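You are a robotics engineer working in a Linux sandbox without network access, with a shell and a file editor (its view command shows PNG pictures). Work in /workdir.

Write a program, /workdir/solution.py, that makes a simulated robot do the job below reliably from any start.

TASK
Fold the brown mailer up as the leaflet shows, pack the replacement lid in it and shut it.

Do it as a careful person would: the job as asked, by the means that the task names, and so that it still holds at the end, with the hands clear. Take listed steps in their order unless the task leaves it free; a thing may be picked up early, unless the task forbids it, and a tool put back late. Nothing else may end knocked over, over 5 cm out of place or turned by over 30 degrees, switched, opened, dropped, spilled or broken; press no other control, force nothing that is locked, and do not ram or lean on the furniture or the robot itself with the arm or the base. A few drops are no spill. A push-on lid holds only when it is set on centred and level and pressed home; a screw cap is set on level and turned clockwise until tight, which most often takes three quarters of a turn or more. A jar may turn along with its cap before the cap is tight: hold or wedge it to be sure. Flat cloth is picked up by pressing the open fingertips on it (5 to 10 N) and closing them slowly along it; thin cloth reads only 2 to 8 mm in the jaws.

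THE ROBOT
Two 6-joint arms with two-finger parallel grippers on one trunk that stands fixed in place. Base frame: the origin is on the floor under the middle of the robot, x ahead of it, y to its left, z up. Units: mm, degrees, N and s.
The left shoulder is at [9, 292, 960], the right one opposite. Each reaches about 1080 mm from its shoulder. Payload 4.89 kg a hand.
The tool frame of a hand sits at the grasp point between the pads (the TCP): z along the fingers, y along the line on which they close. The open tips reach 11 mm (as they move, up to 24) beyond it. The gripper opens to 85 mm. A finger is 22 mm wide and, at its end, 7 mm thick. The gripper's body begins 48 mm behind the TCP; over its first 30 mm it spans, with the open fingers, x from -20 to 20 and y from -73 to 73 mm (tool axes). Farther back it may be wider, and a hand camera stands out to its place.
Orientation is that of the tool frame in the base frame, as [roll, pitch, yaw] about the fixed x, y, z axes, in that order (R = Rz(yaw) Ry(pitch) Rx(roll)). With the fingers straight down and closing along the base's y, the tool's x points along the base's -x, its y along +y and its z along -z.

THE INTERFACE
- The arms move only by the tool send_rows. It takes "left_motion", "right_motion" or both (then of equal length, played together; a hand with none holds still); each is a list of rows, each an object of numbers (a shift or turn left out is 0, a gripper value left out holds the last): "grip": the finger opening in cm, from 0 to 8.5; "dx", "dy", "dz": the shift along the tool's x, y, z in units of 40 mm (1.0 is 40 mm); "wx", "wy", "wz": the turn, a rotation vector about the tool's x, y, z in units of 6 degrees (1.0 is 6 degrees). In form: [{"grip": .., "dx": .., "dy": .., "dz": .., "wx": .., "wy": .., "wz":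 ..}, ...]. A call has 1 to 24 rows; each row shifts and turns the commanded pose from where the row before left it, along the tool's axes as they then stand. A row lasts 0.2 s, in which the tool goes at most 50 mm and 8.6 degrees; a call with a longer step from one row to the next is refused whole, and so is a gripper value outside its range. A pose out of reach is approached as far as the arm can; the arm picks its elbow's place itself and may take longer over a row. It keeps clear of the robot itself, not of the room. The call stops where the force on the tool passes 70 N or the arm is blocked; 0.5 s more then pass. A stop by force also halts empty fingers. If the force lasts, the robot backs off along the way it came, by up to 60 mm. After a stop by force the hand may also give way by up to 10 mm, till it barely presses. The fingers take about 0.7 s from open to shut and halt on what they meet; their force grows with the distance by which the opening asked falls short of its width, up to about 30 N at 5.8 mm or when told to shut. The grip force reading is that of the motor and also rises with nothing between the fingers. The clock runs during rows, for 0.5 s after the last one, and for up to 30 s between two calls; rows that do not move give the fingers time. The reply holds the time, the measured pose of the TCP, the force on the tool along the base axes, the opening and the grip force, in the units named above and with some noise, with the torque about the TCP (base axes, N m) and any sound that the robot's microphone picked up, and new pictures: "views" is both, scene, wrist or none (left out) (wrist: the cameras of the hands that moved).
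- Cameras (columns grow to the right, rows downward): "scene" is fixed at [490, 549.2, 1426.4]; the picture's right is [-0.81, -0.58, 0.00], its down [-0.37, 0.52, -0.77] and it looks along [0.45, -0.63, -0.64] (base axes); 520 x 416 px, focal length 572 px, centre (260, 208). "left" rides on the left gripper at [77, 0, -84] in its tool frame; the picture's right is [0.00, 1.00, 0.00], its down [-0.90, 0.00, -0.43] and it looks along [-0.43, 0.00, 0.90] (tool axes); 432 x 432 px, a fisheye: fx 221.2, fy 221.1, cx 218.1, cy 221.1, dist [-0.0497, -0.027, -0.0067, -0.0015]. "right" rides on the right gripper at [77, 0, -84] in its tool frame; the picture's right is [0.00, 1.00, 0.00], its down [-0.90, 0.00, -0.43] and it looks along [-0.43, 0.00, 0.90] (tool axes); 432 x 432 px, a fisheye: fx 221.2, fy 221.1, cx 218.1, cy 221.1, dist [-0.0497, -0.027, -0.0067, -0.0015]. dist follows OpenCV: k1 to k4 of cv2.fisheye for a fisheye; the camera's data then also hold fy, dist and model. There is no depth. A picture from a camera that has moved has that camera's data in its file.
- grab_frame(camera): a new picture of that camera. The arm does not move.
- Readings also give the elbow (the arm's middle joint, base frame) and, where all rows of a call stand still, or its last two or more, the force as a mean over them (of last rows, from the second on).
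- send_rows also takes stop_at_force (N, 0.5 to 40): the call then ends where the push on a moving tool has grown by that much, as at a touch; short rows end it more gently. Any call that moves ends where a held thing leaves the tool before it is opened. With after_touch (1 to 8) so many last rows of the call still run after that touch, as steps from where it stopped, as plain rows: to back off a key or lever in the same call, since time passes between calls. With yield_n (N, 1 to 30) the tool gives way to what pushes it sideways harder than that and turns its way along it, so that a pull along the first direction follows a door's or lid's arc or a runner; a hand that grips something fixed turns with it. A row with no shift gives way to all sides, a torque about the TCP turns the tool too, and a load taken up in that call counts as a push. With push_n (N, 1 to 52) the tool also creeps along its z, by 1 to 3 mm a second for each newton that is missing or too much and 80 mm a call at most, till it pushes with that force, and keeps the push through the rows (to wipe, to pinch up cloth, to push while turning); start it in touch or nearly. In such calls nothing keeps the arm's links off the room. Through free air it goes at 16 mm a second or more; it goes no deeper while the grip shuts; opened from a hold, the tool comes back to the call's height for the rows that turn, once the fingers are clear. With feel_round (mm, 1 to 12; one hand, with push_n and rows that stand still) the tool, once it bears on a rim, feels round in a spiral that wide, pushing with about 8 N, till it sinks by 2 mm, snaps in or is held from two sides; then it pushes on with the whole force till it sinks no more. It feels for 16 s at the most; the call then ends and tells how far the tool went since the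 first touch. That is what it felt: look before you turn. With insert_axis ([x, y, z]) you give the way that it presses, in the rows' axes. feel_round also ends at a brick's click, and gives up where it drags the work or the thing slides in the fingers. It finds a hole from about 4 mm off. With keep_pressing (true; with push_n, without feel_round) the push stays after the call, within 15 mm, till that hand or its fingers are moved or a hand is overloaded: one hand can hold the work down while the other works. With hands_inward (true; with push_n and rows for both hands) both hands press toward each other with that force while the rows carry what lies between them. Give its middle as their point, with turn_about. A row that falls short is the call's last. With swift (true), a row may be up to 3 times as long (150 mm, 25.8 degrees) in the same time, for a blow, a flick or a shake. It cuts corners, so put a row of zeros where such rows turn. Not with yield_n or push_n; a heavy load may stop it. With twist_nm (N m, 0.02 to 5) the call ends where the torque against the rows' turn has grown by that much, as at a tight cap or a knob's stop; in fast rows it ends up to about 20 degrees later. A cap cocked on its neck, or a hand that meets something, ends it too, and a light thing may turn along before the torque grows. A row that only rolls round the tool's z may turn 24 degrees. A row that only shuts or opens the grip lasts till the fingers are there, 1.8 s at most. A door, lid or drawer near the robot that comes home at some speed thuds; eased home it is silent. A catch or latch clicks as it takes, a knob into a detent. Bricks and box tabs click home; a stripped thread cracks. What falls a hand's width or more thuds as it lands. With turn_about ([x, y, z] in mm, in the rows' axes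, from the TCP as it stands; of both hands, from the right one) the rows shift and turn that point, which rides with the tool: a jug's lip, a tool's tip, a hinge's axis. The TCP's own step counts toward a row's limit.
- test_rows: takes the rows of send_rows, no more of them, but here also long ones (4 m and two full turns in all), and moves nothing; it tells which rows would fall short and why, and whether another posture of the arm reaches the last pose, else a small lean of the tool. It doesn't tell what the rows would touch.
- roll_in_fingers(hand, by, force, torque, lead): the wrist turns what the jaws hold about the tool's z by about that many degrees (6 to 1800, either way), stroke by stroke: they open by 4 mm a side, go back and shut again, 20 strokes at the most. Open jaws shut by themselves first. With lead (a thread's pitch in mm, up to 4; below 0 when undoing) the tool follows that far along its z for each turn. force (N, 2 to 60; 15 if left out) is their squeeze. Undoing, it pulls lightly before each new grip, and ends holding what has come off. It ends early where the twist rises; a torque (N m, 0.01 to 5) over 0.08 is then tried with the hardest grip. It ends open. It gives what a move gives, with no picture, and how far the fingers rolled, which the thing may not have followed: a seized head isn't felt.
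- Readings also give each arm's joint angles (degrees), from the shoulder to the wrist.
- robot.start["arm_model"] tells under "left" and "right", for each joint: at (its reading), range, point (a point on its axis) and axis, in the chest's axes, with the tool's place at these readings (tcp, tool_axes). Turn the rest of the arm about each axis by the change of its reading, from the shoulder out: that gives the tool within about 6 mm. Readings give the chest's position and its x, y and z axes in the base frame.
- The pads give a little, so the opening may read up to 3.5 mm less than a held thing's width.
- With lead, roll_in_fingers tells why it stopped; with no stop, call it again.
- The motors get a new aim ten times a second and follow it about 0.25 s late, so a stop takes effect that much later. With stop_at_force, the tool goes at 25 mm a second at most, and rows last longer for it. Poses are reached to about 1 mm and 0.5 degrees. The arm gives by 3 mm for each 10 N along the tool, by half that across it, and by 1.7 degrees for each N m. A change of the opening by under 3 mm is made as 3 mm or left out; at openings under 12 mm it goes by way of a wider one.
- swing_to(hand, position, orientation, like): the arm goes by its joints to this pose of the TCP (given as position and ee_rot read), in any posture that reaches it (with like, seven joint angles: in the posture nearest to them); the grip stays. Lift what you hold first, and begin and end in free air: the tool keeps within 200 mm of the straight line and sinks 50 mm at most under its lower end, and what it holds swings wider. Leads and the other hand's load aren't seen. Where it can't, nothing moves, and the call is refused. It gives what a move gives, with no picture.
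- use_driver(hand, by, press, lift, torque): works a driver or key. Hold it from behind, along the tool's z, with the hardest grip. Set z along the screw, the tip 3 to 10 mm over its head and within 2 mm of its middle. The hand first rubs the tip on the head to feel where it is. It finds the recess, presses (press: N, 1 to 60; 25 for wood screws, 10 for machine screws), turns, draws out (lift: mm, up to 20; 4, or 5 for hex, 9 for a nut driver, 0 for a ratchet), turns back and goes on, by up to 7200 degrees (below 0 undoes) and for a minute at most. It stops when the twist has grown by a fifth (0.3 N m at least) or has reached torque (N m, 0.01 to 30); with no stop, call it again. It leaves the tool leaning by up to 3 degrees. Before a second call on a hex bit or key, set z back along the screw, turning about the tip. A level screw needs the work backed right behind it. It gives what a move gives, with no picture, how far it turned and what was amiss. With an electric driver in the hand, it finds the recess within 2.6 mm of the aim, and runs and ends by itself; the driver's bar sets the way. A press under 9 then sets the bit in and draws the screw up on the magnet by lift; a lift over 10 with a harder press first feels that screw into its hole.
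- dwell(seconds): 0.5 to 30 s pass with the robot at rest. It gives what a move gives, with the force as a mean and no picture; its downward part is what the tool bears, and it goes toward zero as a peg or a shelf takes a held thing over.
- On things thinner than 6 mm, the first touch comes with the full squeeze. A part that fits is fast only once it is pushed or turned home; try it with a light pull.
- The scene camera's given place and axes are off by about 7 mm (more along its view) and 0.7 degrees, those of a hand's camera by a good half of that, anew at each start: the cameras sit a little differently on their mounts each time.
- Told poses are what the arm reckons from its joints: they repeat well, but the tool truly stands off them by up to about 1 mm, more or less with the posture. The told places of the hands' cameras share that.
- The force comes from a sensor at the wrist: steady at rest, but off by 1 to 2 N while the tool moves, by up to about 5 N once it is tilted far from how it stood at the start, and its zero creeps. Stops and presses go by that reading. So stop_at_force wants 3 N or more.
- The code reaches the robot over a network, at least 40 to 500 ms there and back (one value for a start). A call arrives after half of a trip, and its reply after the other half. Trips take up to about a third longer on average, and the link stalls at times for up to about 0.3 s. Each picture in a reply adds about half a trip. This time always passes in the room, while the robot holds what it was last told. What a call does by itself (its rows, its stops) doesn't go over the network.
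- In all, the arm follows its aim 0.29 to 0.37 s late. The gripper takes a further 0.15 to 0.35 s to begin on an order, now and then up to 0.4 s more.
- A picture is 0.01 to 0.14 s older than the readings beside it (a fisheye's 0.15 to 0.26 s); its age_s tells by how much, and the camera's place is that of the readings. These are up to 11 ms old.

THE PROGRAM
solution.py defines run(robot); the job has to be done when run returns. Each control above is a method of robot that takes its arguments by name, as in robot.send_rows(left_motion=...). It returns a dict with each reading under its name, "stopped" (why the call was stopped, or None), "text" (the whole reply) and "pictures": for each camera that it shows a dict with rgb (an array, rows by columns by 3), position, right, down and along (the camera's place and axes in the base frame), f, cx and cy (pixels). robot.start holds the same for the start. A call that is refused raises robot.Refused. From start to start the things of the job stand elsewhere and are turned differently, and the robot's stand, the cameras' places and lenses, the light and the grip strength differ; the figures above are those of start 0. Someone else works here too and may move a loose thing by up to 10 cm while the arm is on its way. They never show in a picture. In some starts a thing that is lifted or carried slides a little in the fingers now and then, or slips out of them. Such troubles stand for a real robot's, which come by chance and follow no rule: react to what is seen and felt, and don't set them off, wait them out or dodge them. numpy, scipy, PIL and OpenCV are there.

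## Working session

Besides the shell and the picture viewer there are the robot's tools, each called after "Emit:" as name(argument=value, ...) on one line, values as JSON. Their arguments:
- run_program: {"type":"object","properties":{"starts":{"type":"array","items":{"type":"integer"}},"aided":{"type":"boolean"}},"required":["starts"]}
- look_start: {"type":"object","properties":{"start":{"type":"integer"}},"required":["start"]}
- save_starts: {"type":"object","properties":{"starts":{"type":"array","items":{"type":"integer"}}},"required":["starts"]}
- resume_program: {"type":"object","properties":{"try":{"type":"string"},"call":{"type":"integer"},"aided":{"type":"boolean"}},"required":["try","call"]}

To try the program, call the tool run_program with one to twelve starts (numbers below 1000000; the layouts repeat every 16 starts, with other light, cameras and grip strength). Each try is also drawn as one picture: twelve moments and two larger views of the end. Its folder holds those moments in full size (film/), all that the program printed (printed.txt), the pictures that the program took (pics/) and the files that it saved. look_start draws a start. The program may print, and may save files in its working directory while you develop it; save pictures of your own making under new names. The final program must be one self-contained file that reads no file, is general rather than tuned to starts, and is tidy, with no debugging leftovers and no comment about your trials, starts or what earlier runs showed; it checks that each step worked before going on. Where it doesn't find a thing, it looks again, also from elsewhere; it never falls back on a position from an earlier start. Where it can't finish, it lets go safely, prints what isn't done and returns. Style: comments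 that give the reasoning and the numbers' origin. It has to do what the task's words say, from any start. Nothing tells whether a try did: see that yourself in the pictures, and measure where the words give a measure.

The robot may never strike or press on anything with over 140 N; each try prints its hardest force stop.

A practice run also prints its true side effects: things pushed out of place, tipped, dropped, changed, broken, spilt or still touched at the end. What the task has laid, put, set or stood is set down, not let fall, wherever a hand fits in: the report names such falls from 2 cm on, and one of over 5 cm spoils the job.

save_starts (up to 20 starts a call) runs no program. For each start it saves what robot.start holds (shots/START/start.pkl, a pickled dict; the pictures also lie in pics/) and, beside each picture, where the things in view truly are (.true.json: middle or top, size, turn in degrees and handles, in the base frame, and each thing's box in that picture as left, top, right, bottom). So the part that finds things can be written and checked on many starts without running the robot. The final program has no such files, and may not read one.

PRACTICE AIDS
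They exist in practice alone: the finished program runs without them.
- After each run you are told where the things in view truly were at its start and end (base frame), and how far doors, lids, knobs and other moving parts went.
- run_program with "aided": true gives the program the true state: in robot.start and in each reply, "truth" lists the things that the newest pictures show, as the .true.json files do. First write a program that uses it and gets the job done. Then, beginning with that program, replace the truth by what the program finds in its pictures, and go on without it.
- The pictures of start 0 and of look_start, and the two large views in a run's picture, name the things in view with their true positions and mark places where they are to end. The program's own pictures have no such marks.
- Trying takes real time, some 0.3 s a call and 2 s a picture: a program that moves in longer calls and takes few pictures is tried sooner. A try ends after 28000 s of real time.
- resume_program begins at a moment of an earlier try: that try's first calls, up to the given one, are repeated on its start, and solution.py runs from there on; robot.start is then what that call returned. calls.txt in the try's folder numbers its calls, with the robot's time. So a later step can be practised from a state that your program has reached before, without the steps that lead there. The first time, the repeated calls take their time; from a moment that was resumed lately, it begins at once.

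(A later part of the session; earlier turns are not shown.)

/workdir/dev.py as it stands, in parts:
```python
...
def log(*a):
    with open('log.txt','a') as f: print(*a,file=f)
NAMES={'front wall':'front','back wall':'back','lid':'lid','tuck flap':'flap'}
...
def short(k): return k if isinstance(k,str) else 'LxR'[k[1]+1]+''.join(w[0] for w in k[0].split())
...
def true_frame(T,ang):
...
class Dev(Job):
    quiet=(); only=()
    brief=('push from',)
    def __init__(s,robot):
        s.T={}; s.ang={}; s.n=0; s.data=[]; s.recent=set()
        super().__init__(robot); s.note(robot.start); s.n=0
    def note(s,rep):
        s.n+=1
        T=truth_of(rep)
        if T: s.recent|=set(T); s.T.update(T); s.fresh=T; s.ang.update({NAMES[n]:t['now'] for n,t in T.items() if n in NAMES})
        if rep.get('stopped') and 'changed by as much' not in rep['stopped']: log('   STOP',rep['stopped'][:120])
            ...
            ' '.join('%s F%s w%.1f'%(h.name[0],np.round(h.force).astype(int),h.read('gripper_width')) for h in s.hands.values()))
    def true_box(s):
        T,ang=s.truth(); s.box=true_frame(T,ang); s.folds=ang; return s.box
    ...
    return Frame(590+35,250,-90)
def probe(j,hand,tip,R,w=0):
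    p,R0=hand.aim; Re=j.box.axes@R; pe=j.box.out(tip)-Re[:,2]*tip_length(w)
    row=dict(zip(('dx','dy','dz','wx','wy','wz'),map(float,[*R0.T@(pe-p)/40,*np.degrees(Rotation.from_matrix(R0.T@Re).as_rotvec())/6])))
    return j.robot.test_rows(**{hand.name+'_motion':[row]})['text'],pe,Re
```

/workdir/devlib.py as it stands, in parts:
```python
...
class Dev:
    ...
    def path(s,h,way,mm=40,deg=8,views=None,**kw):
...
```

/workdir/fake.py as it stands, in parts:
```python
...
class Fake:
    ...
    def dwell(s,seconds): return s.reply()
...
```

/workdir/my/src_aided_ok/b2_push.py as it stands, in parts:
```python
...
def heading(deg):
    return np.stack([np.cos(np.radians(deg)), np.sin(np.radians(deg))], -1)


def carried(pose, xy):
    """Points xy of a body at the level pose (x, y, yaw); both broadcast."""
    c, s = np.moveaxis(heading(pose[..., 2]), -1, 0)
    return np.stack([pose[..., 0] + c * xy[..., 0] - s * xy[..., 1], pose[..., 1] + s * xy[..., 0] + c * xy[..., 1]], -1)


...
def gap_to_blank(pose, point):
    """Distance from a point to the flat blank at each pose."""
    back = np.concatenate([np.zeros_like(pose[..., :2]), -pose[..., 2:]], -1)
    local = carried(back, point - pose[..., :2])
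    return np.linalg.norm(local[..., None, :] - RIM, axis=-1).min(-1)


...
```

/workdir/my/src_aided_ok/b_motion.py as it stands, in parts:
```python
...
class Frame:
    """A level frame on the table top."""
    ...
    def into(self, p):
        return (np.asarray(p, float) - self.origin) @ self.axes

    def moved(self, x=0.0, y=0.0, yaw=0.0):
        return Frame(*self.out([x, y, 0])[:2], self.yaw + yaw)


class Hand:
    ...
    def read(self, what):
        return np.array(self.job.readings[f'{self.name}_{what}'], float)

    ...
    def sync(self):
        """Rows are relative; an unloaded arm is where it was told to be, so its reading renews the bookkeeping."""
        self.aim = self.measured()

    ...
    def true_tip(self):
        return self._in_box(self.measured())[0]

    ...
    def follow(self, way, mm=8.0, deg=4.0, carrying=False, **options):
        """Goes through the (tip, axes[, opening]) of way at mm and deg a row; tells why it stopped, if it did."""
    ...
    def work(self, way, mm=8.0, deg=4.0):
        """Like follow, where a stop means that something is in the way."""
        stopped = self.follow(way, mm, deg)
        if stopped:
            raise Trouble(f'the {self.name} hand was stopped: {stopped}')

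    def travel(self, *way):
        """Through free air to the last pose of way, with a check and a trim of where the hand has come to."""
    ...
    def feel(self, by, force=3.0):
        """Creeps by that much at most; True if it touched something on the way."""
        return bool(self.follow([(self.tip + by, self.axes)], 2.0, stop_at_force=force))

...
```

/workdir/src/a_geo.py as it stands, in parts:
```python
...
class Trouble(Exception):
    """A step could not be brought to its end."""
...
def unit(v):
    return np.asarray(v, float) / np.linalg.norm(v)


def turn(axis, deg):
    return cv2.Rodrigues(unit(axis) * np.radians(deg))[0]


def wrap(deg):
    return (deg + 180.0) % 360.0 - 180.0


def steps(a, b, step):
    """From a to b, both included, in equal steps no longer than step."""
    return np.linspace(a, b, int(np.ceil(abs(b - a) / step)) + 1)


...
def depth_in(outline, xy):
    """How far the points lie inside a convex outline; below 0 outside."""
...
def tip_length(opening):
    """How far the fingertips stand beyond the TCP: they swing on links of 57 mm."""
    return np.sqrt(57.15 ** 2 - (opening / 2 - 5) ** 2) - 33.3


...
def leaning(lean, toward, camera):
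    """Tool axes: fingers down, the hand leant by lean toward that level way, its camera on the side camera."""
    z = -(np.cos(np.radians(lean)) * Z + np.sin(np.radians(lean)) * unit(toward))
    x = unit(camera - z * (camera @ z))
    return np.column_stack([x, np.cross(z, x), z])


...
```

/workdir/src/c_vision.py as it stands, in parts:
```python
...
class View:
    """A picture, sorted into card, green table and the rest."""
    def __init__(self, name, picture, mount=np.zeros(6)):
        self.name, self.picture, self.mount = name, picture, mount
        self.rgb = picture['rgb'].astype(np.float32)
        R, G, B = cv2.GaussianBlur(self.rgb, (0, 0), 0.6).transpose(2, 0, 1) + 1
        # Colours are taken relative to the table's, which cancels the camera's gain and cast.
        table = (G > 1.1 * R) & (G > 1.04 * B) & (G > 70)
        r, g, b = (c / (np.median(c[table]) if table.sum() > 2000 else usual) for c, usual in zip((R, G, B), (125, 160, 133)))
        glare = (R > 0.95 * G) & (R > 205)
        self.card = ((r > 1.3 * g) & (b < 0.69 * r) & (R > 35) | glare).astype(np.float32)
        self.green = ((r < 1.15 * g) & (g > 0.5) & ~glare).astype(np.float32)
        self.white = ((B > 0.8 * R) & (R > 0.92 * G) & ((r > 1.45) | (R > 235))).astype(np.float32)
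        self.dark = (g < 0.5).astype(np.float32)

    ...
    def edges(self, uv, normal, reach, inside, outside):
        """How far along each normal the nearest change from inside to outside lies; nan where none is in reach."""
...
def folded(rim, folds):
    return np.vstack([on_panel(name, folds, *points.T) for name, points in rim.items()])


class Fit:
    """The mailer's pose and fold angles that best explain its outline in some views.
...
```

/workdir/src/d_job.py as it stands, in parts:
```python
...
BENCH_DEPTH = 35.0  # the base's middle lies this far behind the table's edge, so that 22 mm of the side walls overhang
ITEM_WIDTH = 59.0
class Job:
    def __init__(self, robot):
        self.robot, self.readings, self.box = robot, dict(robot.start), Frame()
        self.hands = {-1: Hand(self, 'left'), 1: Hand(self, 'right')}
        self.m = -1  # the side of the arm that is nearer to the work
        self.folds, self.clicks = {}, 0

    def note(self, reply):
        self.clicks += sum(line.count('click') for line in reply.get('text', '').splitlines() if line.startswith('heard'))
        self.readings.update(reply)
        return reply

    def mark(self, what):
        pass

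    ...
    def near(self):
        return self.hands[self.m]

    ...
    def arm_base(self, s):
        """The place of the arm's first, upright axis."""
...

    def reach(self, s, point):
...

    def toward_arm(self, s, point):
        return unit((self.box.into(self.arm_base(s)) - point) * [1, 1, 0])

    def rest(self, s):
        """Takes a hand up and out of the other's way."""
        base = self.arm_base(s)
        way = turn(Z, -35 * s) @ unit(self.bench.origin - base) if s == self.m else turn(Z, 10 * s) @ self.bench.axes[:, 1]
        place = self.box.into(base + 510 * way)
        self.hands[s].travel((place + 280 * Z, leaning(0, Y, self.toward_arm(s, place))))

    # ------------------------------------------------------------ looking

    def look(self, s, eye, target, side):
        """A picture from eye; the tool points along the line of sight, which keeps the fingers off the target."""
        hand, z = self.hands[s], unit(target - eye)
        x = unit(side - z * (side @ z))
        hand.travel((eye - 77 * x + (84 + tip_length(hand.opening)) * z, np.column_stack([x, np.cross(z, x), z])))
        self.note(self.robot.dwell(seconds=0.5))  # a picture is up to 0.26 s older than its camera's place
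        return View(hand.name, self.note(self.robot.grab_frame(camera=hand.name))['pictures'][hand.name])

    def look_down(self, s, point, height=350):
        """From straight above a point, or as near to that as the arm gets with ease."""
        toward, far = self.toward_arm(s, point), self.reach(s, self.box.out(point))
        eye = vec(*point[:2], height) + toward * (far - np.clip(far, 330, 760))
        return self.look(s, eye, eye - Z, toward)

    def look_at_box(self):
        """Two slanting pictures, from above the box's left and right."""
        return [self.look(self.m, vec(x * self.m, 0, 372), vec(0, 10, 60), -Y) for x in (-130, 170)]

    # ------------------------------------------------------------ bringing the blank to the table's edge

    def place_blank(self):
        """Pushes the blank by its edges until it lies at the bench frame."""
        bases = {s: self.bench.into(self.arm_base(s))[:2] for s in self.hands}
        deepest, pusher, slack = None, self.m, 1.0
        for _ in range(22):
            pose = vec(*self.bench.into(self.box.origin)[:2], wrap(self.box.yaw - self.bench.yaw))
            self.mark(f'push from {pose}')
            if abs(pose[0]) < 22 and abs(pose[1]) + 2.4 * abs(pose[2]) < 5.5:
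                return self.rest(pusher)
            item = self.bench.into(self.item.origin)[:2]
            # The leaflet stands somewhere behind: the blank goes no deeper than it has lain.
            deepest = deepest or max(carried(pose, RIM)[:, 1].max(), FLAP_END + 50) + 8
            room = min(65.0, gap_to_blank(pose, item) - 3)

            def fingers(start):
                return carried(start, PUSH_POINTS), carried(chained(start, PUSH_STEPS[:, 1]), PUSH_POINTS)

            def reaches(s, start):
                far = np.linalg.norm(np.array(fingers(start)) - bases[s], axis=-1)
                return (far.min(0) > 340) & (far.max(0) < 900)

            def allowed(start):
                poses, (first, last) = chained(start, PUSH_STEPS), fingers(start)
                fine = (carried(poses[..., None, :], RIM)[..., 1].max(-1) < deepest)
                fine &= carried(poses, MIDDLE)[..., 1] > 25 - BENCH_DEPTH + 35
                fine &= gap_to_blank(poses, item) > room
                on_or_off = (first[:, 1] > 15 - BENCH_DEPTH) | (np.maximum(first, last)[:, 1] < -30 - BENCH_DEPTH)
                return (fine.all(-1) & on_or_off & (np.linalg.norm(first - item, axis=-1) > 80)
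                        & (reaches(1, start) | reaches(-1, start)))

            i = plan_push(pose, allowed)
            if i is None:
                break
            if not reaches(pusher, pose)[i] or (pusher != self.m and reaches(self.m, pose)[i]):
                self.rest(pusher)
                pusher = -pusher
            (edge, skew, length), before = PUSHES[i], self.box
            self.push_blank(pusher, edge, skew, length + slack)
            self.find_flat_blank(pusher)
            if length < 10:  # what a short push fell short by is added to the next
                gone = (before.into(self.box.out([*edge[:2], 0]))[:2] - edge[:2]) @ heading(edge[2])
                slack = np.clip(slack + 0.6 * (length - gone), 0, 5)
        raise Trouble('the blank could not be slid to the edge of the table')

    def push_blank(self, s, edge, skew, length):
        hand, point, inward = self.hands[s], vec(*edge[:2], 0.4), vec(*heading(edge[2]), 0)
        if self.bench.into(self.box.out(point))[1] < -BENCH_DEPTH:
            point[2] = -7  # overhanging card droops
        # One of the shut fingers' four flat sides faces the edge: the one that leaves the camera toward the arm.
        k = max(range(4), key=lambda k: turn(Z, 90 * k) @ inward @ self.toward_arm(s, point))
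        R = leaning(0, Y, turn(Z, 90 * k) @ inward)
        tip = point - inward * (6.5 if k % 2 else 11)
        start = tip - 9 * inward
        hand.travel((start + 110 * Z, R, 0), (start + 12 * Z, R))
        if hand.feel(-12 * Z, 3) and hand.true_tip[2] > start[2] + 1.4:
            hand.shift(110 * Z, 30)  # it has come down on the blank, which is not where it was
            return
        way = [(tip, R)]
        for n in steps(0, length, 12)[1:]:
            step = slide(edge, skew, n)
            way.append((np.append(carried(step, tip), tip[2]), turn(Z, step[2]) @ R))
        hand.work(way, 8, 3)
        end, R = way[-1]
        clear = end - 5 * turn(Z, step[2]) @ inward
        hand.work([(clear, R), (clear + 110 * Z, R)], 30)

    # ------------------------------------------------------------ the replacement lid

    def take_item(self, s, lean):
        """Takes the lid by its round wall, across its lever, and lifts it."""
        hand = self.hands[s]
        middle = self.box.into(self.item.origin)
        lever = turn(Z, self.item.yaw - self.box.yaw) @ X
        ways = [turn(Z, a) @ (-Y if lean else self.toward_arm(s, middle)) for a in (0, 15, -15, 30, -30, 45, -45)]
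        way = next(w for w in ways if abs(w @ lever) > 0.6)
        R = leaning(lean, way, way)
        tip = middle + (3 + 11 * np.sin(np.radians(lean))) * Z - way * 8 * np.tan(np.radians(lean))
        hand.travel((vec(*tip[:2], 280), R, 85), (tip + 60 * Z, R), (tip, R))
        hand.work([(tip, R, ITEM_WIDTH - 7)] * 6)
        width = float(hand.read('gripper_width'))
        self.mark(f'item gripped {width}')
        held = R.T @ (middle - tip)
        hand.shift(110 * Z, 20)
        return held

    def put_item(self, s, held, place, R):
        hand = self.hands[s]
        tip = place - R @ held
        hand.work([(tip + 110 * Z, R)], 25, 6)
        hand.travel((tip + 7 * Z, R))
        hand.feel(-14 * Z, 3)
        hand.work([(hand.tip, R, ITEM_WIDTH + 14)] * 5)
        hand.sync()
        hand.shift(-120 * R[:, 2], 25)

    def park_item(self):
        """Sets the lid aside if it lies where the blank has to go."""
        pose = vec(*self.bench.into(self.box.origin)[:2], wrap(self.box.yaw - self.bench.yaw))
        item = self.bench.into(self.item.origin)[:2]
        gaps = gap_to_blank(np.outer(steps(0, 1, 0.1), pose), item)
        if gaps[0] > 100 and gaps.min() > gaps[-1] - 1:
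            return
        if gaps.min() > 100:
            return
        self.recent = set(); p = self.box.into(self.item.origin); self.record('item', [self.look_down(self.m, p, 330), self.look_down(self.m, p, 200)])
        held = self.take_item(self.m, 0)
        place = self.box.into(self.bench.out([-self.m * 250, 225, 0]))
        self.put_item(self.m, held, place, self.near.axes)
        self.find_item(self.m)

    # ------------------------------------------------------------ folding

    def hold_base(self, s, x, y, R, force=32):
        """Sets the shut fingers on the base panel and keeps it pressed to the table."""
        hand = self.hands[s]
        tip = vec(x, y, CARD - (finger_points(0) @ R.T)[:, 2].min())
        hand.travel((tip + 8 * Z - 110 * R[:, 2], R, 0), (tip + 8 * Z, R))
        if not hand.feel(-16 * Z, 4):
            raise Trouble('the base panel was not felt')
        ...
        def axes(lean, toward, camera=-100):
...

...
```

View /workdir/my/a.png

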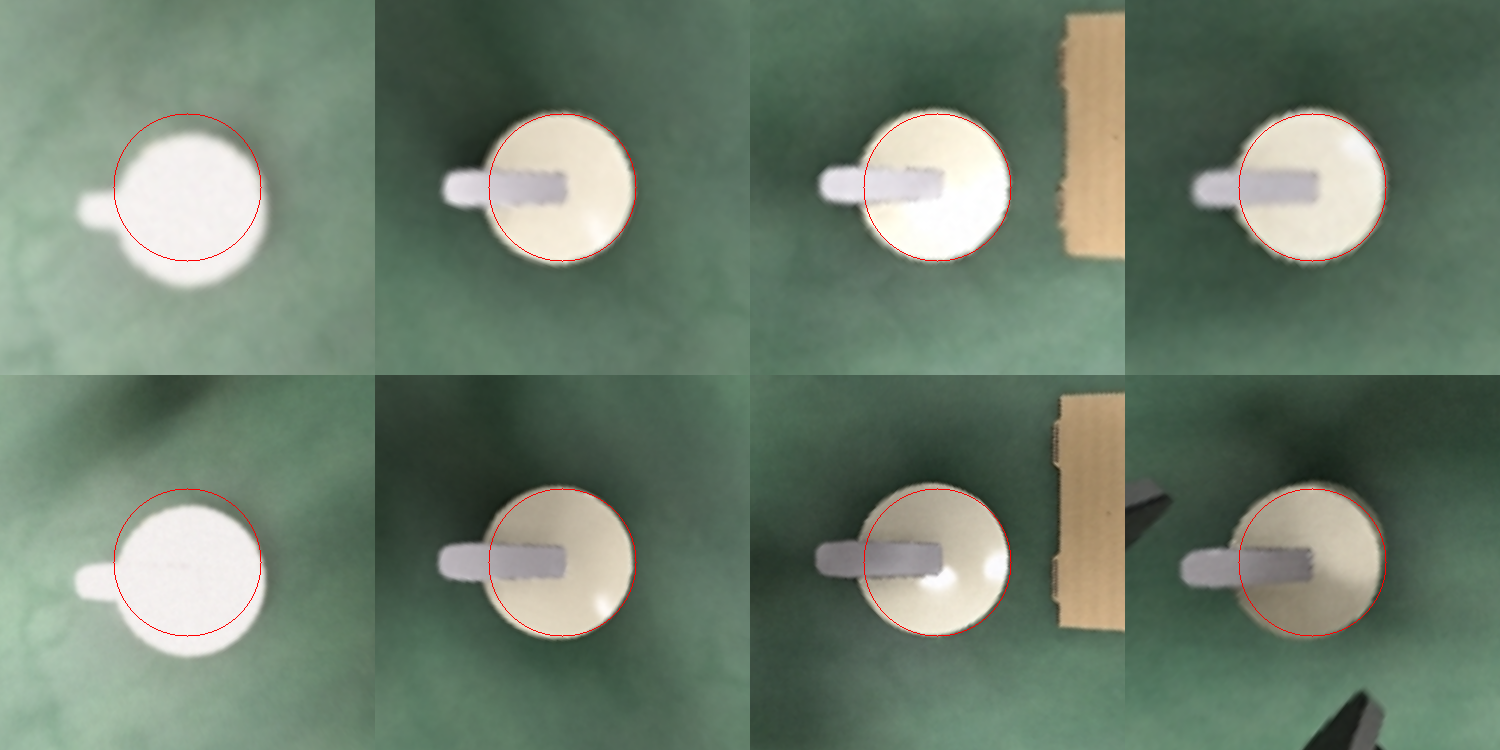

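```bash
cd /workdir && python - <<'E'
s=open('/workdir/src/c_vision.py').read()
s=s.replace("""        self.white = ((B > 0.8 * R) & (R > 0.92 * G) & ((r > 1.45) | (R > 235))).astype(np.float32)
""","""        self.pale = ((r > 1.17 * g) & (b > 0.7 * r) & (g > 0.75)).astype(np.float32)
""")
s+='''

def plan_grid(middle, half, step, height):
    """Points of a level square above the table, as rows along y by columns along x."""
    line = np.arange(-half, half + 1, step)
    return np.stack(np.broadcast_arrays(middle[0] + line, middle[1] + line[:, None], TABLE + height), -1)


def search(views, kind, depth, size, grid, yaw_step):
    """Where a shape of that kind of colour lies on the table: (frame, score), 2 for a perfect match.

    depth(xy) tells how far points lie inside the shape.  What hides it counts neither for it nor against it.
    """
    pixels = [view.pixels(grid) for view in views]
    green = np.max([view.at(view.green, uv) for view, uv in zip(views, pixels)], 0)
    own = np.max([view.at(getattr(view, kind), uv) for view, uv in zip(views, pixels)], 0) * (1 - green)
    step, best = grid[0, 1, 0] - grid[0, 0, 0], (None, -np.inf)
    patch = plan_grid((0, 0), np.ceil(1.2 * size / step) * step, step, 0)[..., :2]
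    for yaw in np.arange(-180.0, 180, yaw_step):
        deep = depth(carried(vec(0, 0, -yaw), patch))
        inside, ring = (m / m.sum() for m in (deep > -0.5, (deep < -step) & (deep > -step - 0.1 * size - 5)))
        score = cv2.filter2D(own - 2 * green, -1, inside) + cv2.filter2D(green - 2 * own, -1, ring)
        at = np.unravel_index(score.argmax(), score.shape)
        if score[at] > best[1]:
            best = Frame(*grid[at][:2], yaw), score[at]
    return best


def depth_in_item(xy):
    """The replacement lid from above: a disc, and a lever 14 mm wide that sticks out along -x."""
    lever = depth_in([(0, -7), (0, 7), (-46, 7), (-46, -7)], xy)
    return np.maximum(ITEM_WIDTH / 2 - np.linalg.norm(xy, axis=-1), lever)


def table_edge(views, thing):
    """The straight edge between green and floor that parts the robot from a thing on the table, or None.

    It is given as a frame whose y points into the table.
    """
    grid, points = plan_grid(thing, 520, 4, 0), []
    for view in views:
        uv = view.pixels(grid)
        green, dark = (cv2.dilate(np.uint8(view.at(m, uv) > 0.5), np.ones((3, 3))) for m in (view.green, view.dark))
        points.append(grid[green & dark > 0][:, :2])
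    points, best = np.vstack(points), (80, None)
    for yaw in np.arange(-180, 180, 0.5):
        inward = heading(yaw + 90)
        if inward @ thing[:2] > 150:
            count, depths = np.histogram(points @ inward, np.arange(100, inward @ thing[:2], 4))
            count = count[:-1] + count[1:]
            if count.max() > best[0]:
                best = count.max(), Frame(*depths[count.argmax() + 1] * inward, yaw)
    if best[1] is None:
        return None
    edge = best[1].moved(best[1].into(thing)[0])
    along, misses = np.arange(-400.0, 401, 5), []
    for view in views:
        uv = view.pixels(edge.out(np.outer(along, X)))
        normal = view.pixels(edge.out(np.outer(along, X) - Y)) - uv
        scale = np.linalg.norm(normal, axis=1) + 1e-9
        misses.append(-view.edges(uv, normal / scale[:, None], 8, view.green, view.dark) / scale)
    along, misses = np.tile(along, len(views)), np.concatenate(misses)
    seen = np.isfinite(misses)
    if seen.sum() < 25:
        return None
    shift, slope = least_squares(lambda v: v[0] + v[1] * along[seen] - misses[seen], [0, 0], loss='soft_l1').x
    return edge.moved(0, shift, np.degrees(slope))
'''
open('/workdir/src/c_vision.py','w').write(s)
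E
cat > vis.py <<'E'
from dev import *
import json,time
def truth(st):
    T={}
    for f in glob.glob(f'shots/{st}/pics/*.true.json'):
        t=json.load(open(f)); t=t['things'] if isinstance(t,dict) else t
        T.update({x['name']:x for x in t})
    return T
def rel(true,f): return np.append(true.into(f.origin)[:2],wrap(f.yaw-true.yaw))
E
cat > t1.py <<'E'
from vis import *
for st in range(16):
    S=pickle.load(open(f'shots/{st}/start.pkl','rb')); T=truth(st); m=T['brown mailer']; f=Frame(*m['centre'][:2],m['yaw'])
    V=[View(*kv) for kv in S['pictures'].items()]
    t=time.time()
    b,sc=search(V,'card',depth_in_blank,280,plan_grid((500,0),1100,6,2),5)
    i,si=search(V,'pale',depth_in_item,50,plan_grid(b.origin,700,4,14),45)
    e=table_edge(V,b.out([*MIDDLE,0]))
    it=T.get('replacement lid'); it=it and Frame(*it['centre'][:2],it['yaw']).moved(7)
    print(st,rel(f,b),'%.2f'%sc,'item',rel(it,i) if it else i.origin,'%.2f'%si,'edge',e and '%.1f depth %.0f'%(e.yaw,-e.into([0,0,0])[1]),'%.1fs'%(time.time()-t))
E
python t1.py
```

```text
0 [-1.9  5.5  0. ] 1.85 item [-262.2 -367.6   37. ] 0.66 edge -89.4 depth 589 1.9s
1 [-3.  -3.3 -1. ] 1.43 item [-1.4 -8.3 79. ] 1.14 edge -90.4 depth 585 1.8s
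2 [5.5 3.3 2. ] 1.43 item [2.8 5.3 2. ] 1.50 edge -90.5 depth 594 1.8s
3 [-3.7  2.5  2. ] 1.48 item [ -3.2   3.8 113. ] 1.32 edge -44.6 depth 636 1.9s
4 [-10.6  -1.   -1. ] 1.64 item [794. 244. 740.] 1.12 edge -45.0 depth 592 1.8s
5 [1.7 3.7 1. ] 1.31 item [-5.5 -1.3 50. ] 1.05 edge -44.9 depth 641 1.8s
6 [ 1.  1. -3.] 1.37 item [-4.   2.1  1. ] 1.52 edge -89.9 depth 587 1.9s
7 [-6.  -1.2 -3. ] 1.76 item [-11.2  -9.9 179. ] 1.45 edge -44.8 depth 635 1.8s
8 [4. 3. 2.] 1.68 item [ 7.8 -2.6 -2. ] 1.56 edge -45.2 depth 596 1.8s
9 [-1.6  1.1  0. ] 1.64 item [ -3.2  -3.9 -24. ] 1.55 edge -44.9 depth 593 1.8s
10 [ 4.7 11.   2. ] 1.60 item [ -4.4  -7.4 149. ] 1.35 edge -90.1 depth 602 1.9s
11 [-4.9  8.1 -2. ] 1.74 item [-1.  -4.2 -6. ] 1.74 edge -89.8 depth 591 1.9s
12 [1.1 5.7 0. ] 1.48 item [ -1.9   0.6 -27. ] 1.61 edge -89.7 depth 586 1.8s
13 [-3.9 -7.  -2. ] 1.78 item [-1.7  3.  -6. ] 0.76 edge -45.2 depth 586 1.9s
14 [-1.8  4.1  2. ] 1.50 item [ -3.6   4.2 -17. ] 1.43 edge -44.6 depth 590 1.9s
15 [-4.8  3.7 -2. ] 1.43 item [ -3.9   0.5 163. ] 1.12 edge -90.1 depth 590 1.9s
```

```bash
cd /workdir && cat >> vis.py <<'E'
def both(n,v): return {(n,1):v,(n,-1):v}
STAGES={'raise_back []':{'back':88,'lid':-9,'flap':3,**both('back ear',-22)},'raise_front []':{'front':88,**both('front ear',-22)},
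 'fold_ears [1, False]':{('front ear',1):88,('back ear',1):90,'back':78,'front':82},'fold_ears [-1, True]':{('front ear',-1):88,('back ear',-1):90,'back':89,'front':89},
 'raise_side [-1]':{('outer',-1):46},'raise_side [1]':{('outer',1):46},'roll_side [1, False]':{('outer',1):90,('top',1):95,('inner',1):85},'roll_side [-1, True]':{('outer',-1):90,('top',-1):95,('inner',-1):85},
 'fold_wing [1]':{('wing',1):95},'fold_wing [-1]':{('wing',-1):95},'fold_flap []':{'flap':54,'lid':-5},'pack_item []':{},'lower_lid []':{'lid':45,'flap':66},'tuck_flap []':{'lid':91,'flap':88}}
def draw(f,views,k=2):
    out=[]
    for v,(rim,normal,edge) in zip(views,f.debug[0]):
        im=cv2.resize(v.rgb.astype(np.uint8),None,fx=k,fy=k,interpolation=cv2.INTER_CUBIC)
        uv=v.pixels(f.box.out(folded(rim,f.folds)),f.mount-v.mount)
        for p,e in zip(uv,edge):
            ok=np.isfinite(e[0])
            cv2.circle(im,tuple(np.int32(np.round((p+.5)*k-.5))),1,(0,0,255) if ok else (255,0,0),-1)
        out.append(im[20*k:280*k,40*k:400*k])
    return out
E
cat > t1.py <<'E'
from vis import *
ims=[]
for st in (1,4,5):
    D=pickle.load(open(f'runs/060_start{st}/data.pkl','rb'))
    d=[d for d in D if d['tag']=='calib'][0]; true=Frame(*d['box'])
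    f=Fit([View(*v) for v in d['views']],true,calibrate=True); mount=f.mount
    f=Fit([View(*v,mount) for v in d['views'][3:]],true); e0=rel(true,f.box); print(st,e0)
    folds={}
    for d in D:
        if d['tag'] not in STAGES: continue
        folds.update(STAGES[d['tag']]); true=Frame(*d['box'])
        doubts={k:(2 if not isinstance(k,str) and k[0] in('top','inner','outer') and v>80 else 8) for k,v in folds.items()}
        if ('top',1) in folds: doubts.update(front=1,back=1)
        V=[View(*v,mount) for v in d['views']]; t=time.time()
        f=Fit(V,Frame(*d['prior']),folds,doubts)
        print(' ',d['tag'].ljust(20),rel(true,f.box)-e0,'m%.2f'%f.match,'%.1fs'%(time.time()-t),' '.join('%s%+.0f'%(short(k),v-d['folds'][k]) for k,v in f.folds.items() if k in d['fresh']))
        if st==5 and d['tag'] in ('raise_front []','raise_side [1]','fold_flap []','tuck_flap []'): ims.append(np.hstack(draw(f,V)))
cv2.imwrite('my/a.png',np.vstack(ims[:3])[...,::-1])
E
python t1.py
```

```text
1 [-0.4 -3.1 -0.2]
  raise_back []        [-0.4  0.3  0.1] m0.92 0.5s back-1 lid+1 flap-1 Rbe-0 Lbe-0
  raise_front []       [-0.2  0.3  0. ] m0.85 0.5s back-1 lid+1 flap-1 Rbe-1 Lbe-0 front+0 Rfe-0 Lfe+0
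  fold_ears [1, False] [-0.2  0.1  0. ] m0.91 0.6s back-0 lid+1 flap-1 Rbe+2 Lbe-1 front+0 Rfe-3 Lfe+1
  fold_ears [-1, True] [-0.1  0.4  0.1] m0.95 0.6s back-0 lid+1 flap-0 Rbe-3 Lbe-2 front+0 Rfe+6 Lfe-2
  raise_side [-1]      [-0.3  0.2  0.1] m0.93 0.6s back-1 lid+1 flap-1 Rbe-3 Lbe-2 front+0 Rfe+7 Lfe-1 Lo+1
  raise_side [1]       [-0.   0.2  0. ] m0.93 0.6s back-0 lid+1 flap-1 Rbe-3 Lbe-2 front+0 Rfe-1 Lfe+2 Lo+1 Ro+1
  roll_side [1, False] [0.4 0.4 0. ] m0.87 0.6s back-1 lid+1 flap-1 Lbe-3 front+0 Lfe+3 Lo+0 Ro+0 Rt+2 Ri-1
  roll_side [-1, True] [0.1 0.  0.1] m0.89 0.7s back-1 lid+2 flap-1 front+0 Lo-1 Ro-0 Rt+3 Ri-2 Lt+1 Li-1
  fold_wing [1]        [-0.1  0.1  0. ] m0.89 0.7s back-1 lid+1 flap-0 front-0 Lo-1 Ro-1 Rt+3 Ri-2 Lt+1 Li-1 Rw+3
  fold_wing [-1]       [-0.1 -0.3  0.3] m0.90 0.7s back-1 lid+1 flap+1 front-0 Lo-1 Ro-1 Rt+3 Ri-2 Lt+2 Li-1 Rw+4 Lw+5
  fold_flap []         [-0.7  0.2  0. ] m0.92 0.7s back-2 lid+2 flap-2 front-0 Lo-0 Ro-1 Rt+4 Ri-3 Lt+1 Li-1 Rw+1 Lw+5
  pack_item []         [-0.6  0.3  0.1] m0.93 0.7s back-1 lid+2 flap-2 front-0 Lo-0 Ro-1 Rt+4 Ri-3 Lt+1 Li-1 Rw+2 Lw+4
  lower_lid []         [-0.1 -0.4  0. ] m0.90 0.7s lid+1 flap-1 front-1 Lo+1 Ro+1 Rt+4 Lt+2 Li-1 Rw-2 Lw-5
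  tuck_flap []         [-0.1 -0.4 -0.2] m0.90 0.7s back-0 lid-11 front+1 Lo+1 Ro+1 Rt+4 Ri-3 Lt+2 Li-1 Rw+0 Lw-2
4 [2.4 1.  0.3]
  raise_back []        [-0.1  0.3 -0.2] m0.95 0.5s back+0 lid+0 flap-0 Rbe-0 Lbe-0
  raise_front []       [-0.1 -0.2 -0. ] m0.91 0.6s back+0 lid-0 flap-0 Rbe-0 Lbe-0 front-1 Rfe+1 Lfe+2
  fold_ears [1, False] [-0.2  0.1 -0. ] m0.96 0.6s back+0 lid+1 flap-1 Rbe-2 Lbe+1 front+0 Rfe-1 Lfe+0
  fold_ears [-1, True] [-0.  -0.1 -0.1] m0.96 0.6s back+0 lid-0 flap+0 Rbe-3 Lbe-0 front-0 Rfe+6 Lfe+1
5 [ 1.8 -0.7  0.1]
  raise_back []        [-0.  -0.1  0.1] m0.92 0.5s back+0 lid-0 flap+0 Rbe-1 Lbe+1
  raise_front []       [-0.1 -0.2  0.1] m0.87 0.6s back+1 lid-1 flap+0 Rbe-0 Lbe+1 front+0 Rfe-0 Lfe+0
  fold_ears [1, False] [ 0.2 -0.1  0.1] m0.93 0.6s back-0 lid+0 flap-0 Rbe+2 Lbe-0 front+1 Rfe+1 Lfe-0
  fold_ears [-1, True] [ 0.  -0.5  0. ] m0.91 0.6s back-0 lid+1 flap-0 Rbe-1 Lbe-1 front+1 Rfe+8 Lfe+0
  raise_side [-1]      [ 0.2 -0.2  0. ] m0.91 0.6s back-0 lid+1 flap-0 Rbe-1 Lbe-1 front+1 Rfe+9 Lfe-0 Lo+1
  raise_side [1]       [ 0.1 -0.4  0.1] m0.93 0.6s back-0 lid+1 flap+0 Rbe-2 Lbe-1 front+1 Rfe-0 Lfe+1 Lo+1 Ro+1
  roll_side [1, False] [ 0.5 -0.6  0.2] m0.90 0.7s back-0 lid+1 flap+0 Lbe-1 front+1 Rfe-4 Lfe+3 Lo+0 Ro+1 Rt+2 Ri-2
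  roll_side [-1, True] [ 0.3 -0.2  0.2] m0.88 0.7s back-1 lid+2 flap-1 front+0 Lo-0 Ro+1 Rt+4 Ri-3 Lt+3 Li-2
  fold_wing [1]        [ 0.3 -0.1  0.3] m0.88 0.7s back-1 lid+2 flap-0 front+0 Lo-1 Ro+0 Rt+4 Ri-3 Lt+3 Li-2 Rw+0
  fold_wing [-1]       [ 0.1 -0.2  0.3] m0.88 0.7s back-0 lid+1 flap+0 front+0 Lo-1 Ro+0 Rt+4 Ri-3 Lt+3 Li-2 Rw-0 Lw+3
  fold_flap []         [-0.3 -0.5  0.1] m0.90 0.7s back-1 lid+2 flap-3 front+0 Lo-0 Ro-0 Rt+5 Ri-4 Lt+3 Li-2 Rw+1 Lw+3
  pack_item []         [-0.3 -0.3  0.1] m0.91 0.7s back-1 lid+2 flap-4 front+0 Lo+0 Ro-0 Rt+5 Ri-4 Lt+3 Li-2 Rw+2 Lw+3
  lower_lid []         [-0.3 -0.9 -0. ] m0.89 0.7s back+0 lid-0 flap+2 front-1 Lo+1 Ro+1 Rt+5 Lt+3 Li-2 Rw-2 Lw-3
  tuck_flap []         [-0.2 -0.9  0. ] m0.91 0.7s back+0 lid-12 front+1 Lo+1 Ro+0 Rt+5 Ri-4 Lt+3 Li-2 Rw+0 Lw-2
```

View /workdir/my/a.png

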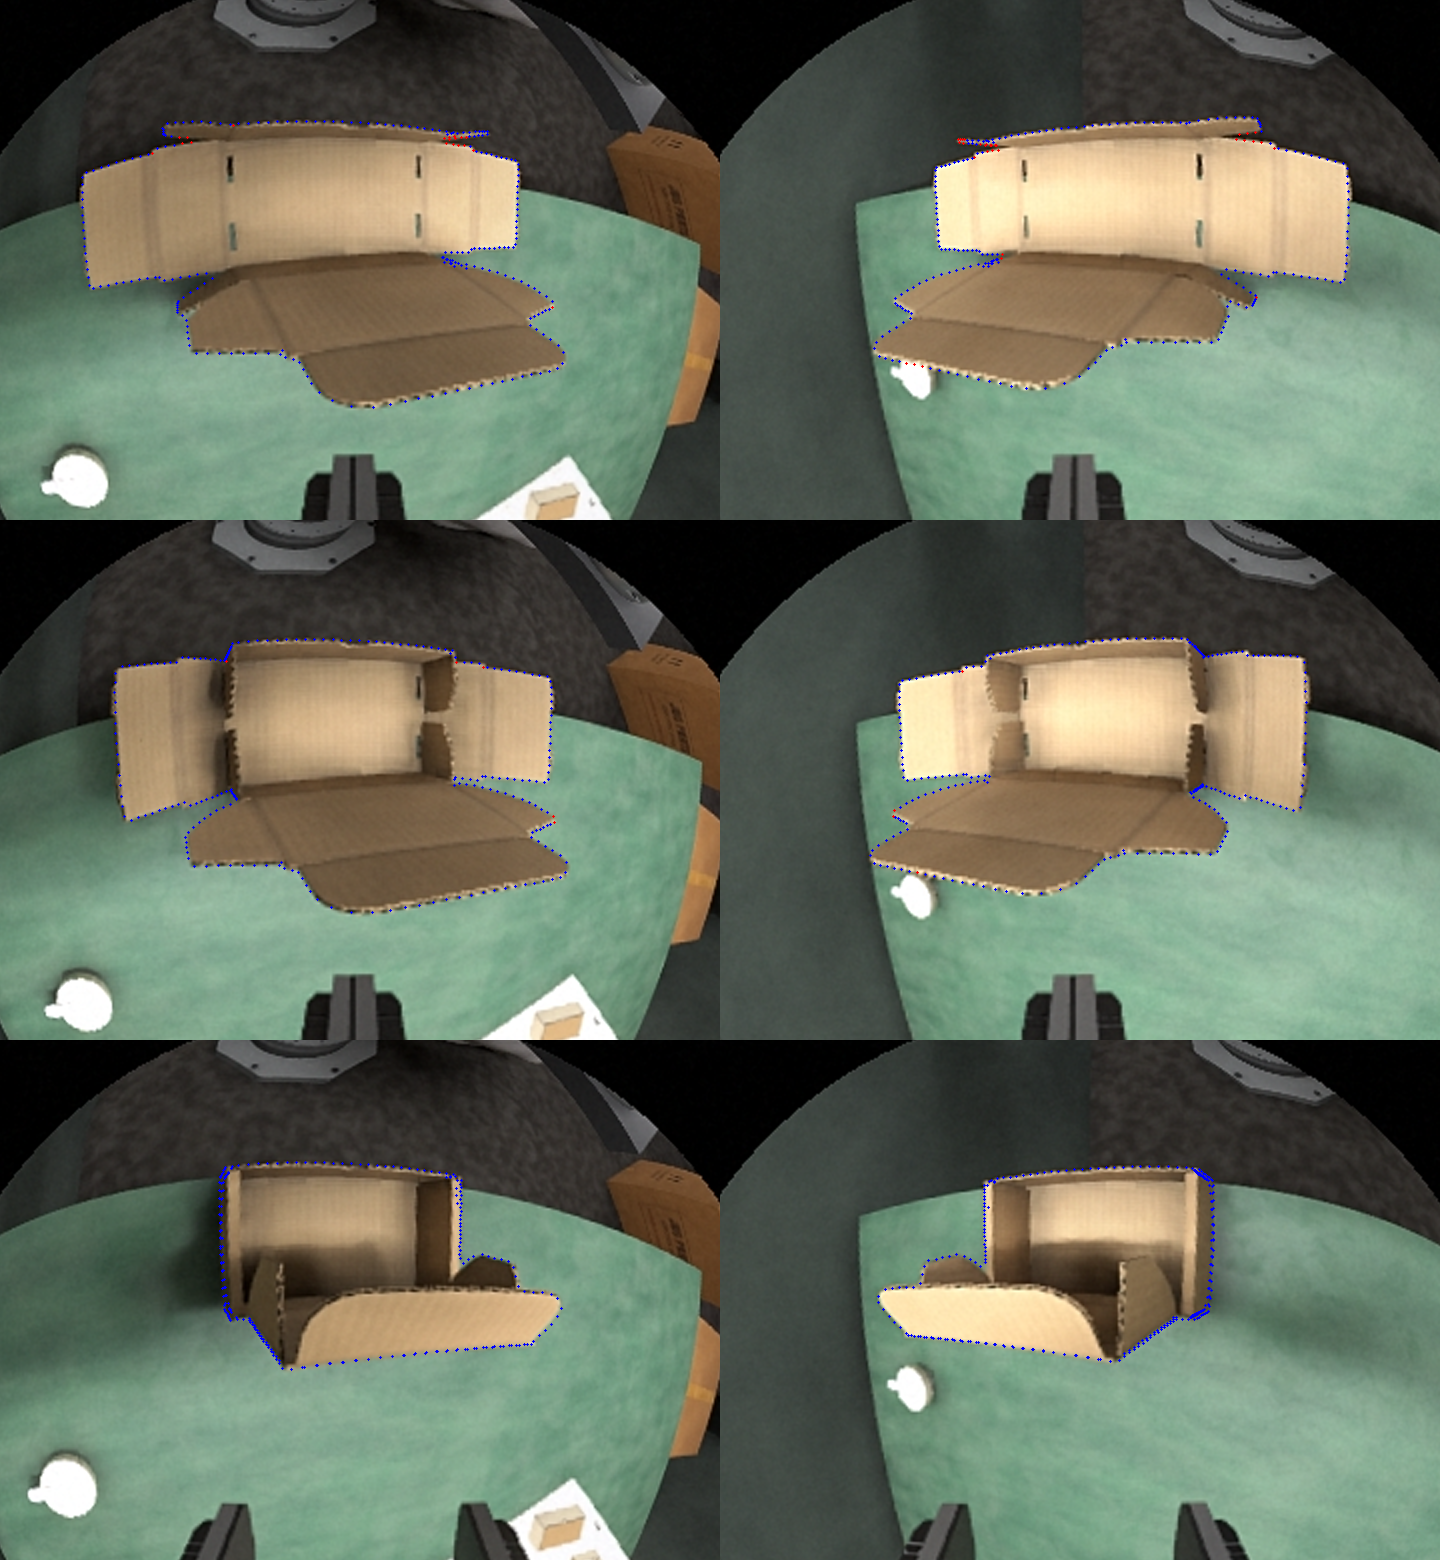

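```bash
cd /workdir
python - <<'E'
s=open('/workdir/src/d_job.py').read()
a=s.index("    # ------------------------------------------------------------ looking")
b=s.index("    # ------------------------------------------------------------ bringing the blank")
s=s[:a]+'''    # ------------------------------------------------------------ looking

    def view(self, camera):
        picture = self.note(self.robot.grab_frame(camera=camera))['pictures'][camera]
        return View(camera, picture, self.mounts[camera])

    def look(self, s, eye, target, side):
        """A picture from eye; the tool points along the line of sight, which keeps the fingers off the target."""
        hand, z = self.hands[s], unit(target - eye)
        x = unit(side - z * (side @ z))
        hand.travel((eye - 77 * x + (84 + tip_length(0)) * z, np.column_stack([x, np.cross(z, x), z]), 0))
        self.note(self.robot.dwell(seconds=0.5))  # a picture is up to 0.26 s older than its camera's place
        return self.view(hand.name)

    def look_down(self, s, point, height=350, turned=0):
        """From straight above a point, or as near to that as the arm gets with ease."""
        toward, far = self.toward_arm(s, point), self.reach(s, self.box.out(point))
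        eye = vec(*point[:2], height) + toward * (far - np.clip(far, 360, 780))
        return self.look(s, eye, eye - Z, turn(Z, turned) @ toward)

    def look_at_box(self):
        """Two slanting pictures, from above the box's left and right."""
        return [self.look(self.m, vec(x * self.m, 0, 372), vec(0, 10, 60), -Y) for x in (-130, 170)]

    def survey(self):
        """Finds the blank and the table's edge, and shares out the arms' roles."""
        views = [View(*named) for named in self.robot.start['pictures'].items()]
        for rise, turned in ((100, 0), (0, 60), (0, -120), (0, 60)):
            box, score = search_blank(views, (500, 0), 1100)
            edge = table_edge(views, box.out([*MIDDLE, 0])) if score > 0.8 else None
            if edge:
                break
            for hand in self.hands.values():
                hand.travel((hand.tip + rise * Z, turn(Z, turned) @ hand.axes))
            views = [self.view(camera) for camera in self.mounts]
        else:
            raise Trouble('the blank was not found on the table')
        self.box = box
        self.m = 1 if edge.into(self.arm_base(1) - self.arm_base(-1) + edge.origin)[1] > 100 else -1
        self.choose_bench(edge)
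        self.rest(-self.m)
        views = [self.look_down(self.m, vec(*MIDDLE, 0), *how) for how in ((400, 0), (300, -80), (260, 80))]
        box, score = search_blank(views[-1:], self.box.origin, 400)
        fit = Fit(views, box, calibrate=True)
        self.mark(f'survey {score:.2f} {fit.match:.2f} {fit.mount}')
        if fit.match > 0.6:
            self.mounts[self.near.name] = fit.mount
        self.find_flat_blank()
        self.find_item()

    def choose_bench(self, edge):
        """The working place: at the table's edge, between the arms, and 530 mm from the nearer one's axis."""
        x, y, _ = edge.into(self.arm_base(self.m))
        aside = np.sqrt(max(530 ** 2 - (BENCH_DEPTH - y) ** 2, 170 ** 2))
        self.bench = edge.moved(x - self.m * aside, BENCH_DEPTH)

    def find_flat_blank(self):
        """Measures the blank and, in the same picture, the table's edge."""
        for height, turned in ((350, 0), (350, 0), (420, 60), (420, -60)):
            view = self.look_down(self.m, vec(*MIDDLE, 0), height, turned)
            box, score = search_blank([view], self.box.origin, 400)
            fit = Fit([view], box)
            self.mark(f'flat {score:.2f} {fit.match:.2f}')
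            if fit.match > 0.7:
                self.box = fit.box
                edge = table_edge([view], self.box.out([*MIDDLE, 0]))
                if edge and abs(wrap(edge.yaw - self.bench.yaw)) < 3:
                    self.choose_bench(edge)
                return
            box, score = search_blank([view, self.view('scene')], (500, 0), 1100)
            if score > 0.8:
                self.box = box
        raise Trouble('the blank was lost from sight')

    def find_item(self):
        """Finds the replacement lid roughly, anywhere along the table."""
        views = [self.view(camera) for camera in self.mounts]
        for x in (-self.m * 250, self.m * 250, -self.m * 550, 0, None):
            self.item, score = max((search_item([view], self.box.origin, 900, 4) for view in views), key=lambda f: f[1])
            self.mark(f'item {score:.2f}')
            if score > 1.2:
                return
            if x is not None:
                point = self.box.into(self.bench.out([x, 120, 0]))
                s = self.nearest_arm(self.box.out(point))
                self.rest(-s)
                views = [self.look_down(s, point, 420)]
                self.rest(s)
                views.append(self.view('scene'))
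        raise Trouble('the replacement lid was not found')

    def measure_item(self, s):
        """Two close pictures with the hand turned either way: in their mean the camera's own offset cancels."""
        point, found = self.box.into(self.item.origin), []
        for turned in (-80, 80):
            item, score = search_item([self.look_down(s, point, 340, turned)], self.item.origin, 200, 2)
            self.mark(f'item close {score:.2f}')
            if score < 1.2:
                return False
            found.append(item)
        self.item = item.moved(*item.into(found[0].origin)[:2] / 2)
        return np.linalg.norm(found[0].origin - item.origin) < 30

'''+s[b:]
s=s.replace("""        self.folds, self.clicks = {}, 0
""","""        self.folds, self.clicks = {}, 0
        self.mounts = {camera: np.zeros(6) for camera in ('scene', 'left', 'right')}
""")
s=s.replace("""    def toward_arm(self, s, point):""","""    def nearest_arm(self, point):
        return min(self.hands, key=lambda s: self.reach(s, point))

    def toward_arm(self, s, point):""")
s=s.replace("""        deepest, pusher, slack = None, self.m, 1.0
""","""        deepest, slack = None, 1.0
""").replace("return self.rest(pusher)","return")
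s=s.replace("""            if not reaches(pusher, pose)[i] or (pusher != self.m and reaches(self.m, pose)[i]):
                self.rest(pusher)
                pusher = -pusher
            (edge, skew, length), before = PUSHES[i], self.box
            self.push_blank(pusher, edge, skew, length + slack)
            self.find_flat_blank(pusher)
""","""            (edge, skew, length), before = PUSHES[i], self.box
            if reaches(self.m, pose)[i]:
                self.push_blank(self.m, edge, skew, length + slack)
            else:
                self.rest(self.m)
                self.push_blank(-self.m, edge, skew, length + slack)
                self.rest(-self.m)
            self.box = self.box.moved(*PUSH_STEPS[i, 1])
            self.find_flat_blank()
""")
s=s.replace("""        hand.travel((start + 110 * Z, R, 0), (start + 12 * Z, R))
        if hand.feel(-12 * Z, 3) and""","""        hand.travel((start + 110 * Z, R, 0), (start + 48 * Z, R))
        if hand.feel(-48 * Z, 3) and""")
a=s.index("    def take_item(self"); b=s.index("    # ------------------------------------------------------------ folding")
s=s[:a]+'''    def take_item(self, s, lean):
        """Takes the lid by its round wall, across its lever; gives its place in the tool's axes, or None."""
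        hand = self.hands[s]
        if not self.measure_item(s):
            return None
        middle = self.box.into(self.item.origin)
        lever = turn(Z, self.item.yaw - self.box.yaw) @ X
        ways = [turn(Z, a) @ (-Y if lean else self.toward_arm(s, middle)) for a in (0, 15, -15, 30, -30, 45, -45, 60)]
        way = next(w for w in ways if abs(w @ lever) > 0.6)
        R = leaning(lean, way, way)
        tip = middle + (3 + 11 * np.sin(np.radians(lean))) * Z - way * 8 * np.tan(np.radians(lean))
        hand.travel((vec(*tip[:2], 220), R, 85), (tip + 45 * Z, R))
        if not hand.feel(-45 * Z, 4) or hand.true_tip[2] < tip[2] + 3:
            hand.work([(tip, R, ITEM_WIDTH - 7)] * 6)
            self.mark(f'item gripped {hand.read("gripper_width")}')
            if self.holds_item(s):
                return R.T @ (middle - tip)
        self.release_item(s)
        return None

    def holds_item(self, s):
        return abs(self.hands[s].read('gripper_width') - ITEM_WIDTH + 1) < 3.5

    def release_item(self, s, opening=85):
        hand = self.hands[s]
        hand.work([(hand.tip, hand.axes, opening)] * 4)
        hand.sync()
        hand.shift(-90 * hand.axes[:, 2], 25)

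    def carry_item(self, s, way, opening=85):
        """Carries the lid along way, which ends just above its place, and sets it down; False if it slipped out."""
        hand = self.hands[s]
        kept = not hand.follow(way, 15, 5, carrying=True) and self.holds_item(s)
        if kept:
            hand.feel(-22 * Z, 3)
            kept = self.holds_item(s)
        self.mark(f'item carried {kept}')
        self.release_item(s, opening)
        return kept

    def park_item(self):
        """Sets the lid aside if it lies where the blank has to go."""
        for _ in range(4):
            pose = vec(*self.bench.into(self.box.origin)[:2], wrap(self.box.yaw - self.bench.yaw))
            gaps = gap_to_blank(np.outer(steps(0, 1, 0.1), pose), self.bench.into(self.item.origin)[:2])
            if gaps[0] > 100 and gaps.min() > min(100, gaps[-1] - 1):
                return
            hand, held = self.near, self.take_item(self.m, 0)
            if held is not None:
                tip = self.box.into(self.bench.out([-self.m * 265, 240, 0])) - hand.axes @ held
                self.carry_item(self.m, [(p + 14 * Z, hand.axes) for p in (hand.tip, tip)])
            self.find_flat_blank()
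            self.find_item()
        raise Trouble('the replacement lid could not be set aside')

'''+s[b:]
open('/workdir/src/d_job.py','w').write(s)
s=open('/workdir/src/c_vision.py').read()
s=s.replace('''def table_edge(views''','''def search_blank(views, middle, half):
    return search(views, 'card', depth_in_blank, FLAP_END, plan_grid(middle, half, 6, CARD), 5)


def search_item(views, middle, half, step):
    return search(views, 'pale', depth_in_item, 50, plan_grid(middle, half, step, 14), 10 * step)


def table_edge(views''')
open('/workdir/src/c_vision.py','w').write(s)
s=open('/workdir/dev.py').read()
a=s.index("    def true_box(s)"); b=s.index("def probe(")
s=s[:a]+'''    def view(s,c):
        v=super().view(c); s.views.append((c,v.picture)); s.views=s.views[-20:]; return v
    def record(s,tag,views):
        f=true_frame({k:v for k,v in s.T.items() if k in s.recent},s.ang)
        s.data.append(dict(tag=tag,views=[(v.name,v.picture) for v in views],box=f and (*f.origin[:2],f.yaw),prior=(*s.box.origin[:2],s.box.yaw),folds=dict(s.ang),fresh=[NAMES[k] for k in s.recent if k in NAMES],item=s.T.get('replacement lid'),mounts=dict(s.mounts)))
        pickle.dump(s.data,open('data.pkl','wb'))
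    def item_off(s):
        t=s.T.get('replacement lid')
        if not t: return None
        f=Frame(*t['centre'][:2],t['yaw']).moved(7); return np.append(f.into(s.item.origin)[:2],wrap(s.item.yaw-f.yaw))
    def find_item(s):
        super().find_item(); log('   find_item off',s.item_off(),'at',s.bench.into(s.item.origin)[:2])
    def measure_item(s,h):
        r=super().measure_item(h); log('   measure_item',r,'off',s.item_off()); return r
'''+s[b:]
s=s.replace("s.data=[];","s.data=[]; s.views=[];").replace("brief=('push from',)","brief=('push from','survey','flat ','item ')")
open('/workdir/dev.py','w').write(s)
E
cat > solution.py <<'E'
import sys; sys.path.insert(0,'/workdir')
from dev import *
def run(robot):
    j=Dev(robot); j.quiet=('flat 1',)
    try:
        j.survey(); log('bench',j.bench.origin,j.bench.yaw,j.m); j.park_item(); j.place_blank(); j.mark('placed'); log('bench',j.bench.origin,j.bench.yaw,j.m)
        j.recent=set()
        V=j.look_at_box()
        for h in (330,200,125):
            for a in (0,-80,80):
                V.append(j.look(j.m,vec(0,0,h)+turn(Z,a)@vec(0,-20,0),vec(0,0,0)+turn(Z,a)@vec(0,-20,0),turn(Z,a)@-Y))
        j.record('calib',V); j.rest(j.m)
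    except Trouble as e:
        log('TROUBLE',e); j.mark('trouble')
E
cat logs lastlog
```

```text
#!/bin/bash
# logs N [width]: logs of the last N runs
for d in $(ls -d /workdir/runs/*/ | tail -${1:-1}); do echo $d; cat $d/log.txt | cut -c1-${2:-200}; done
#!/bin/bash
d=$(ls -d /workdir/runs/*/ | tail -1); echo $d; cat $d/log.txt | cut -c1-${1:-200}
```

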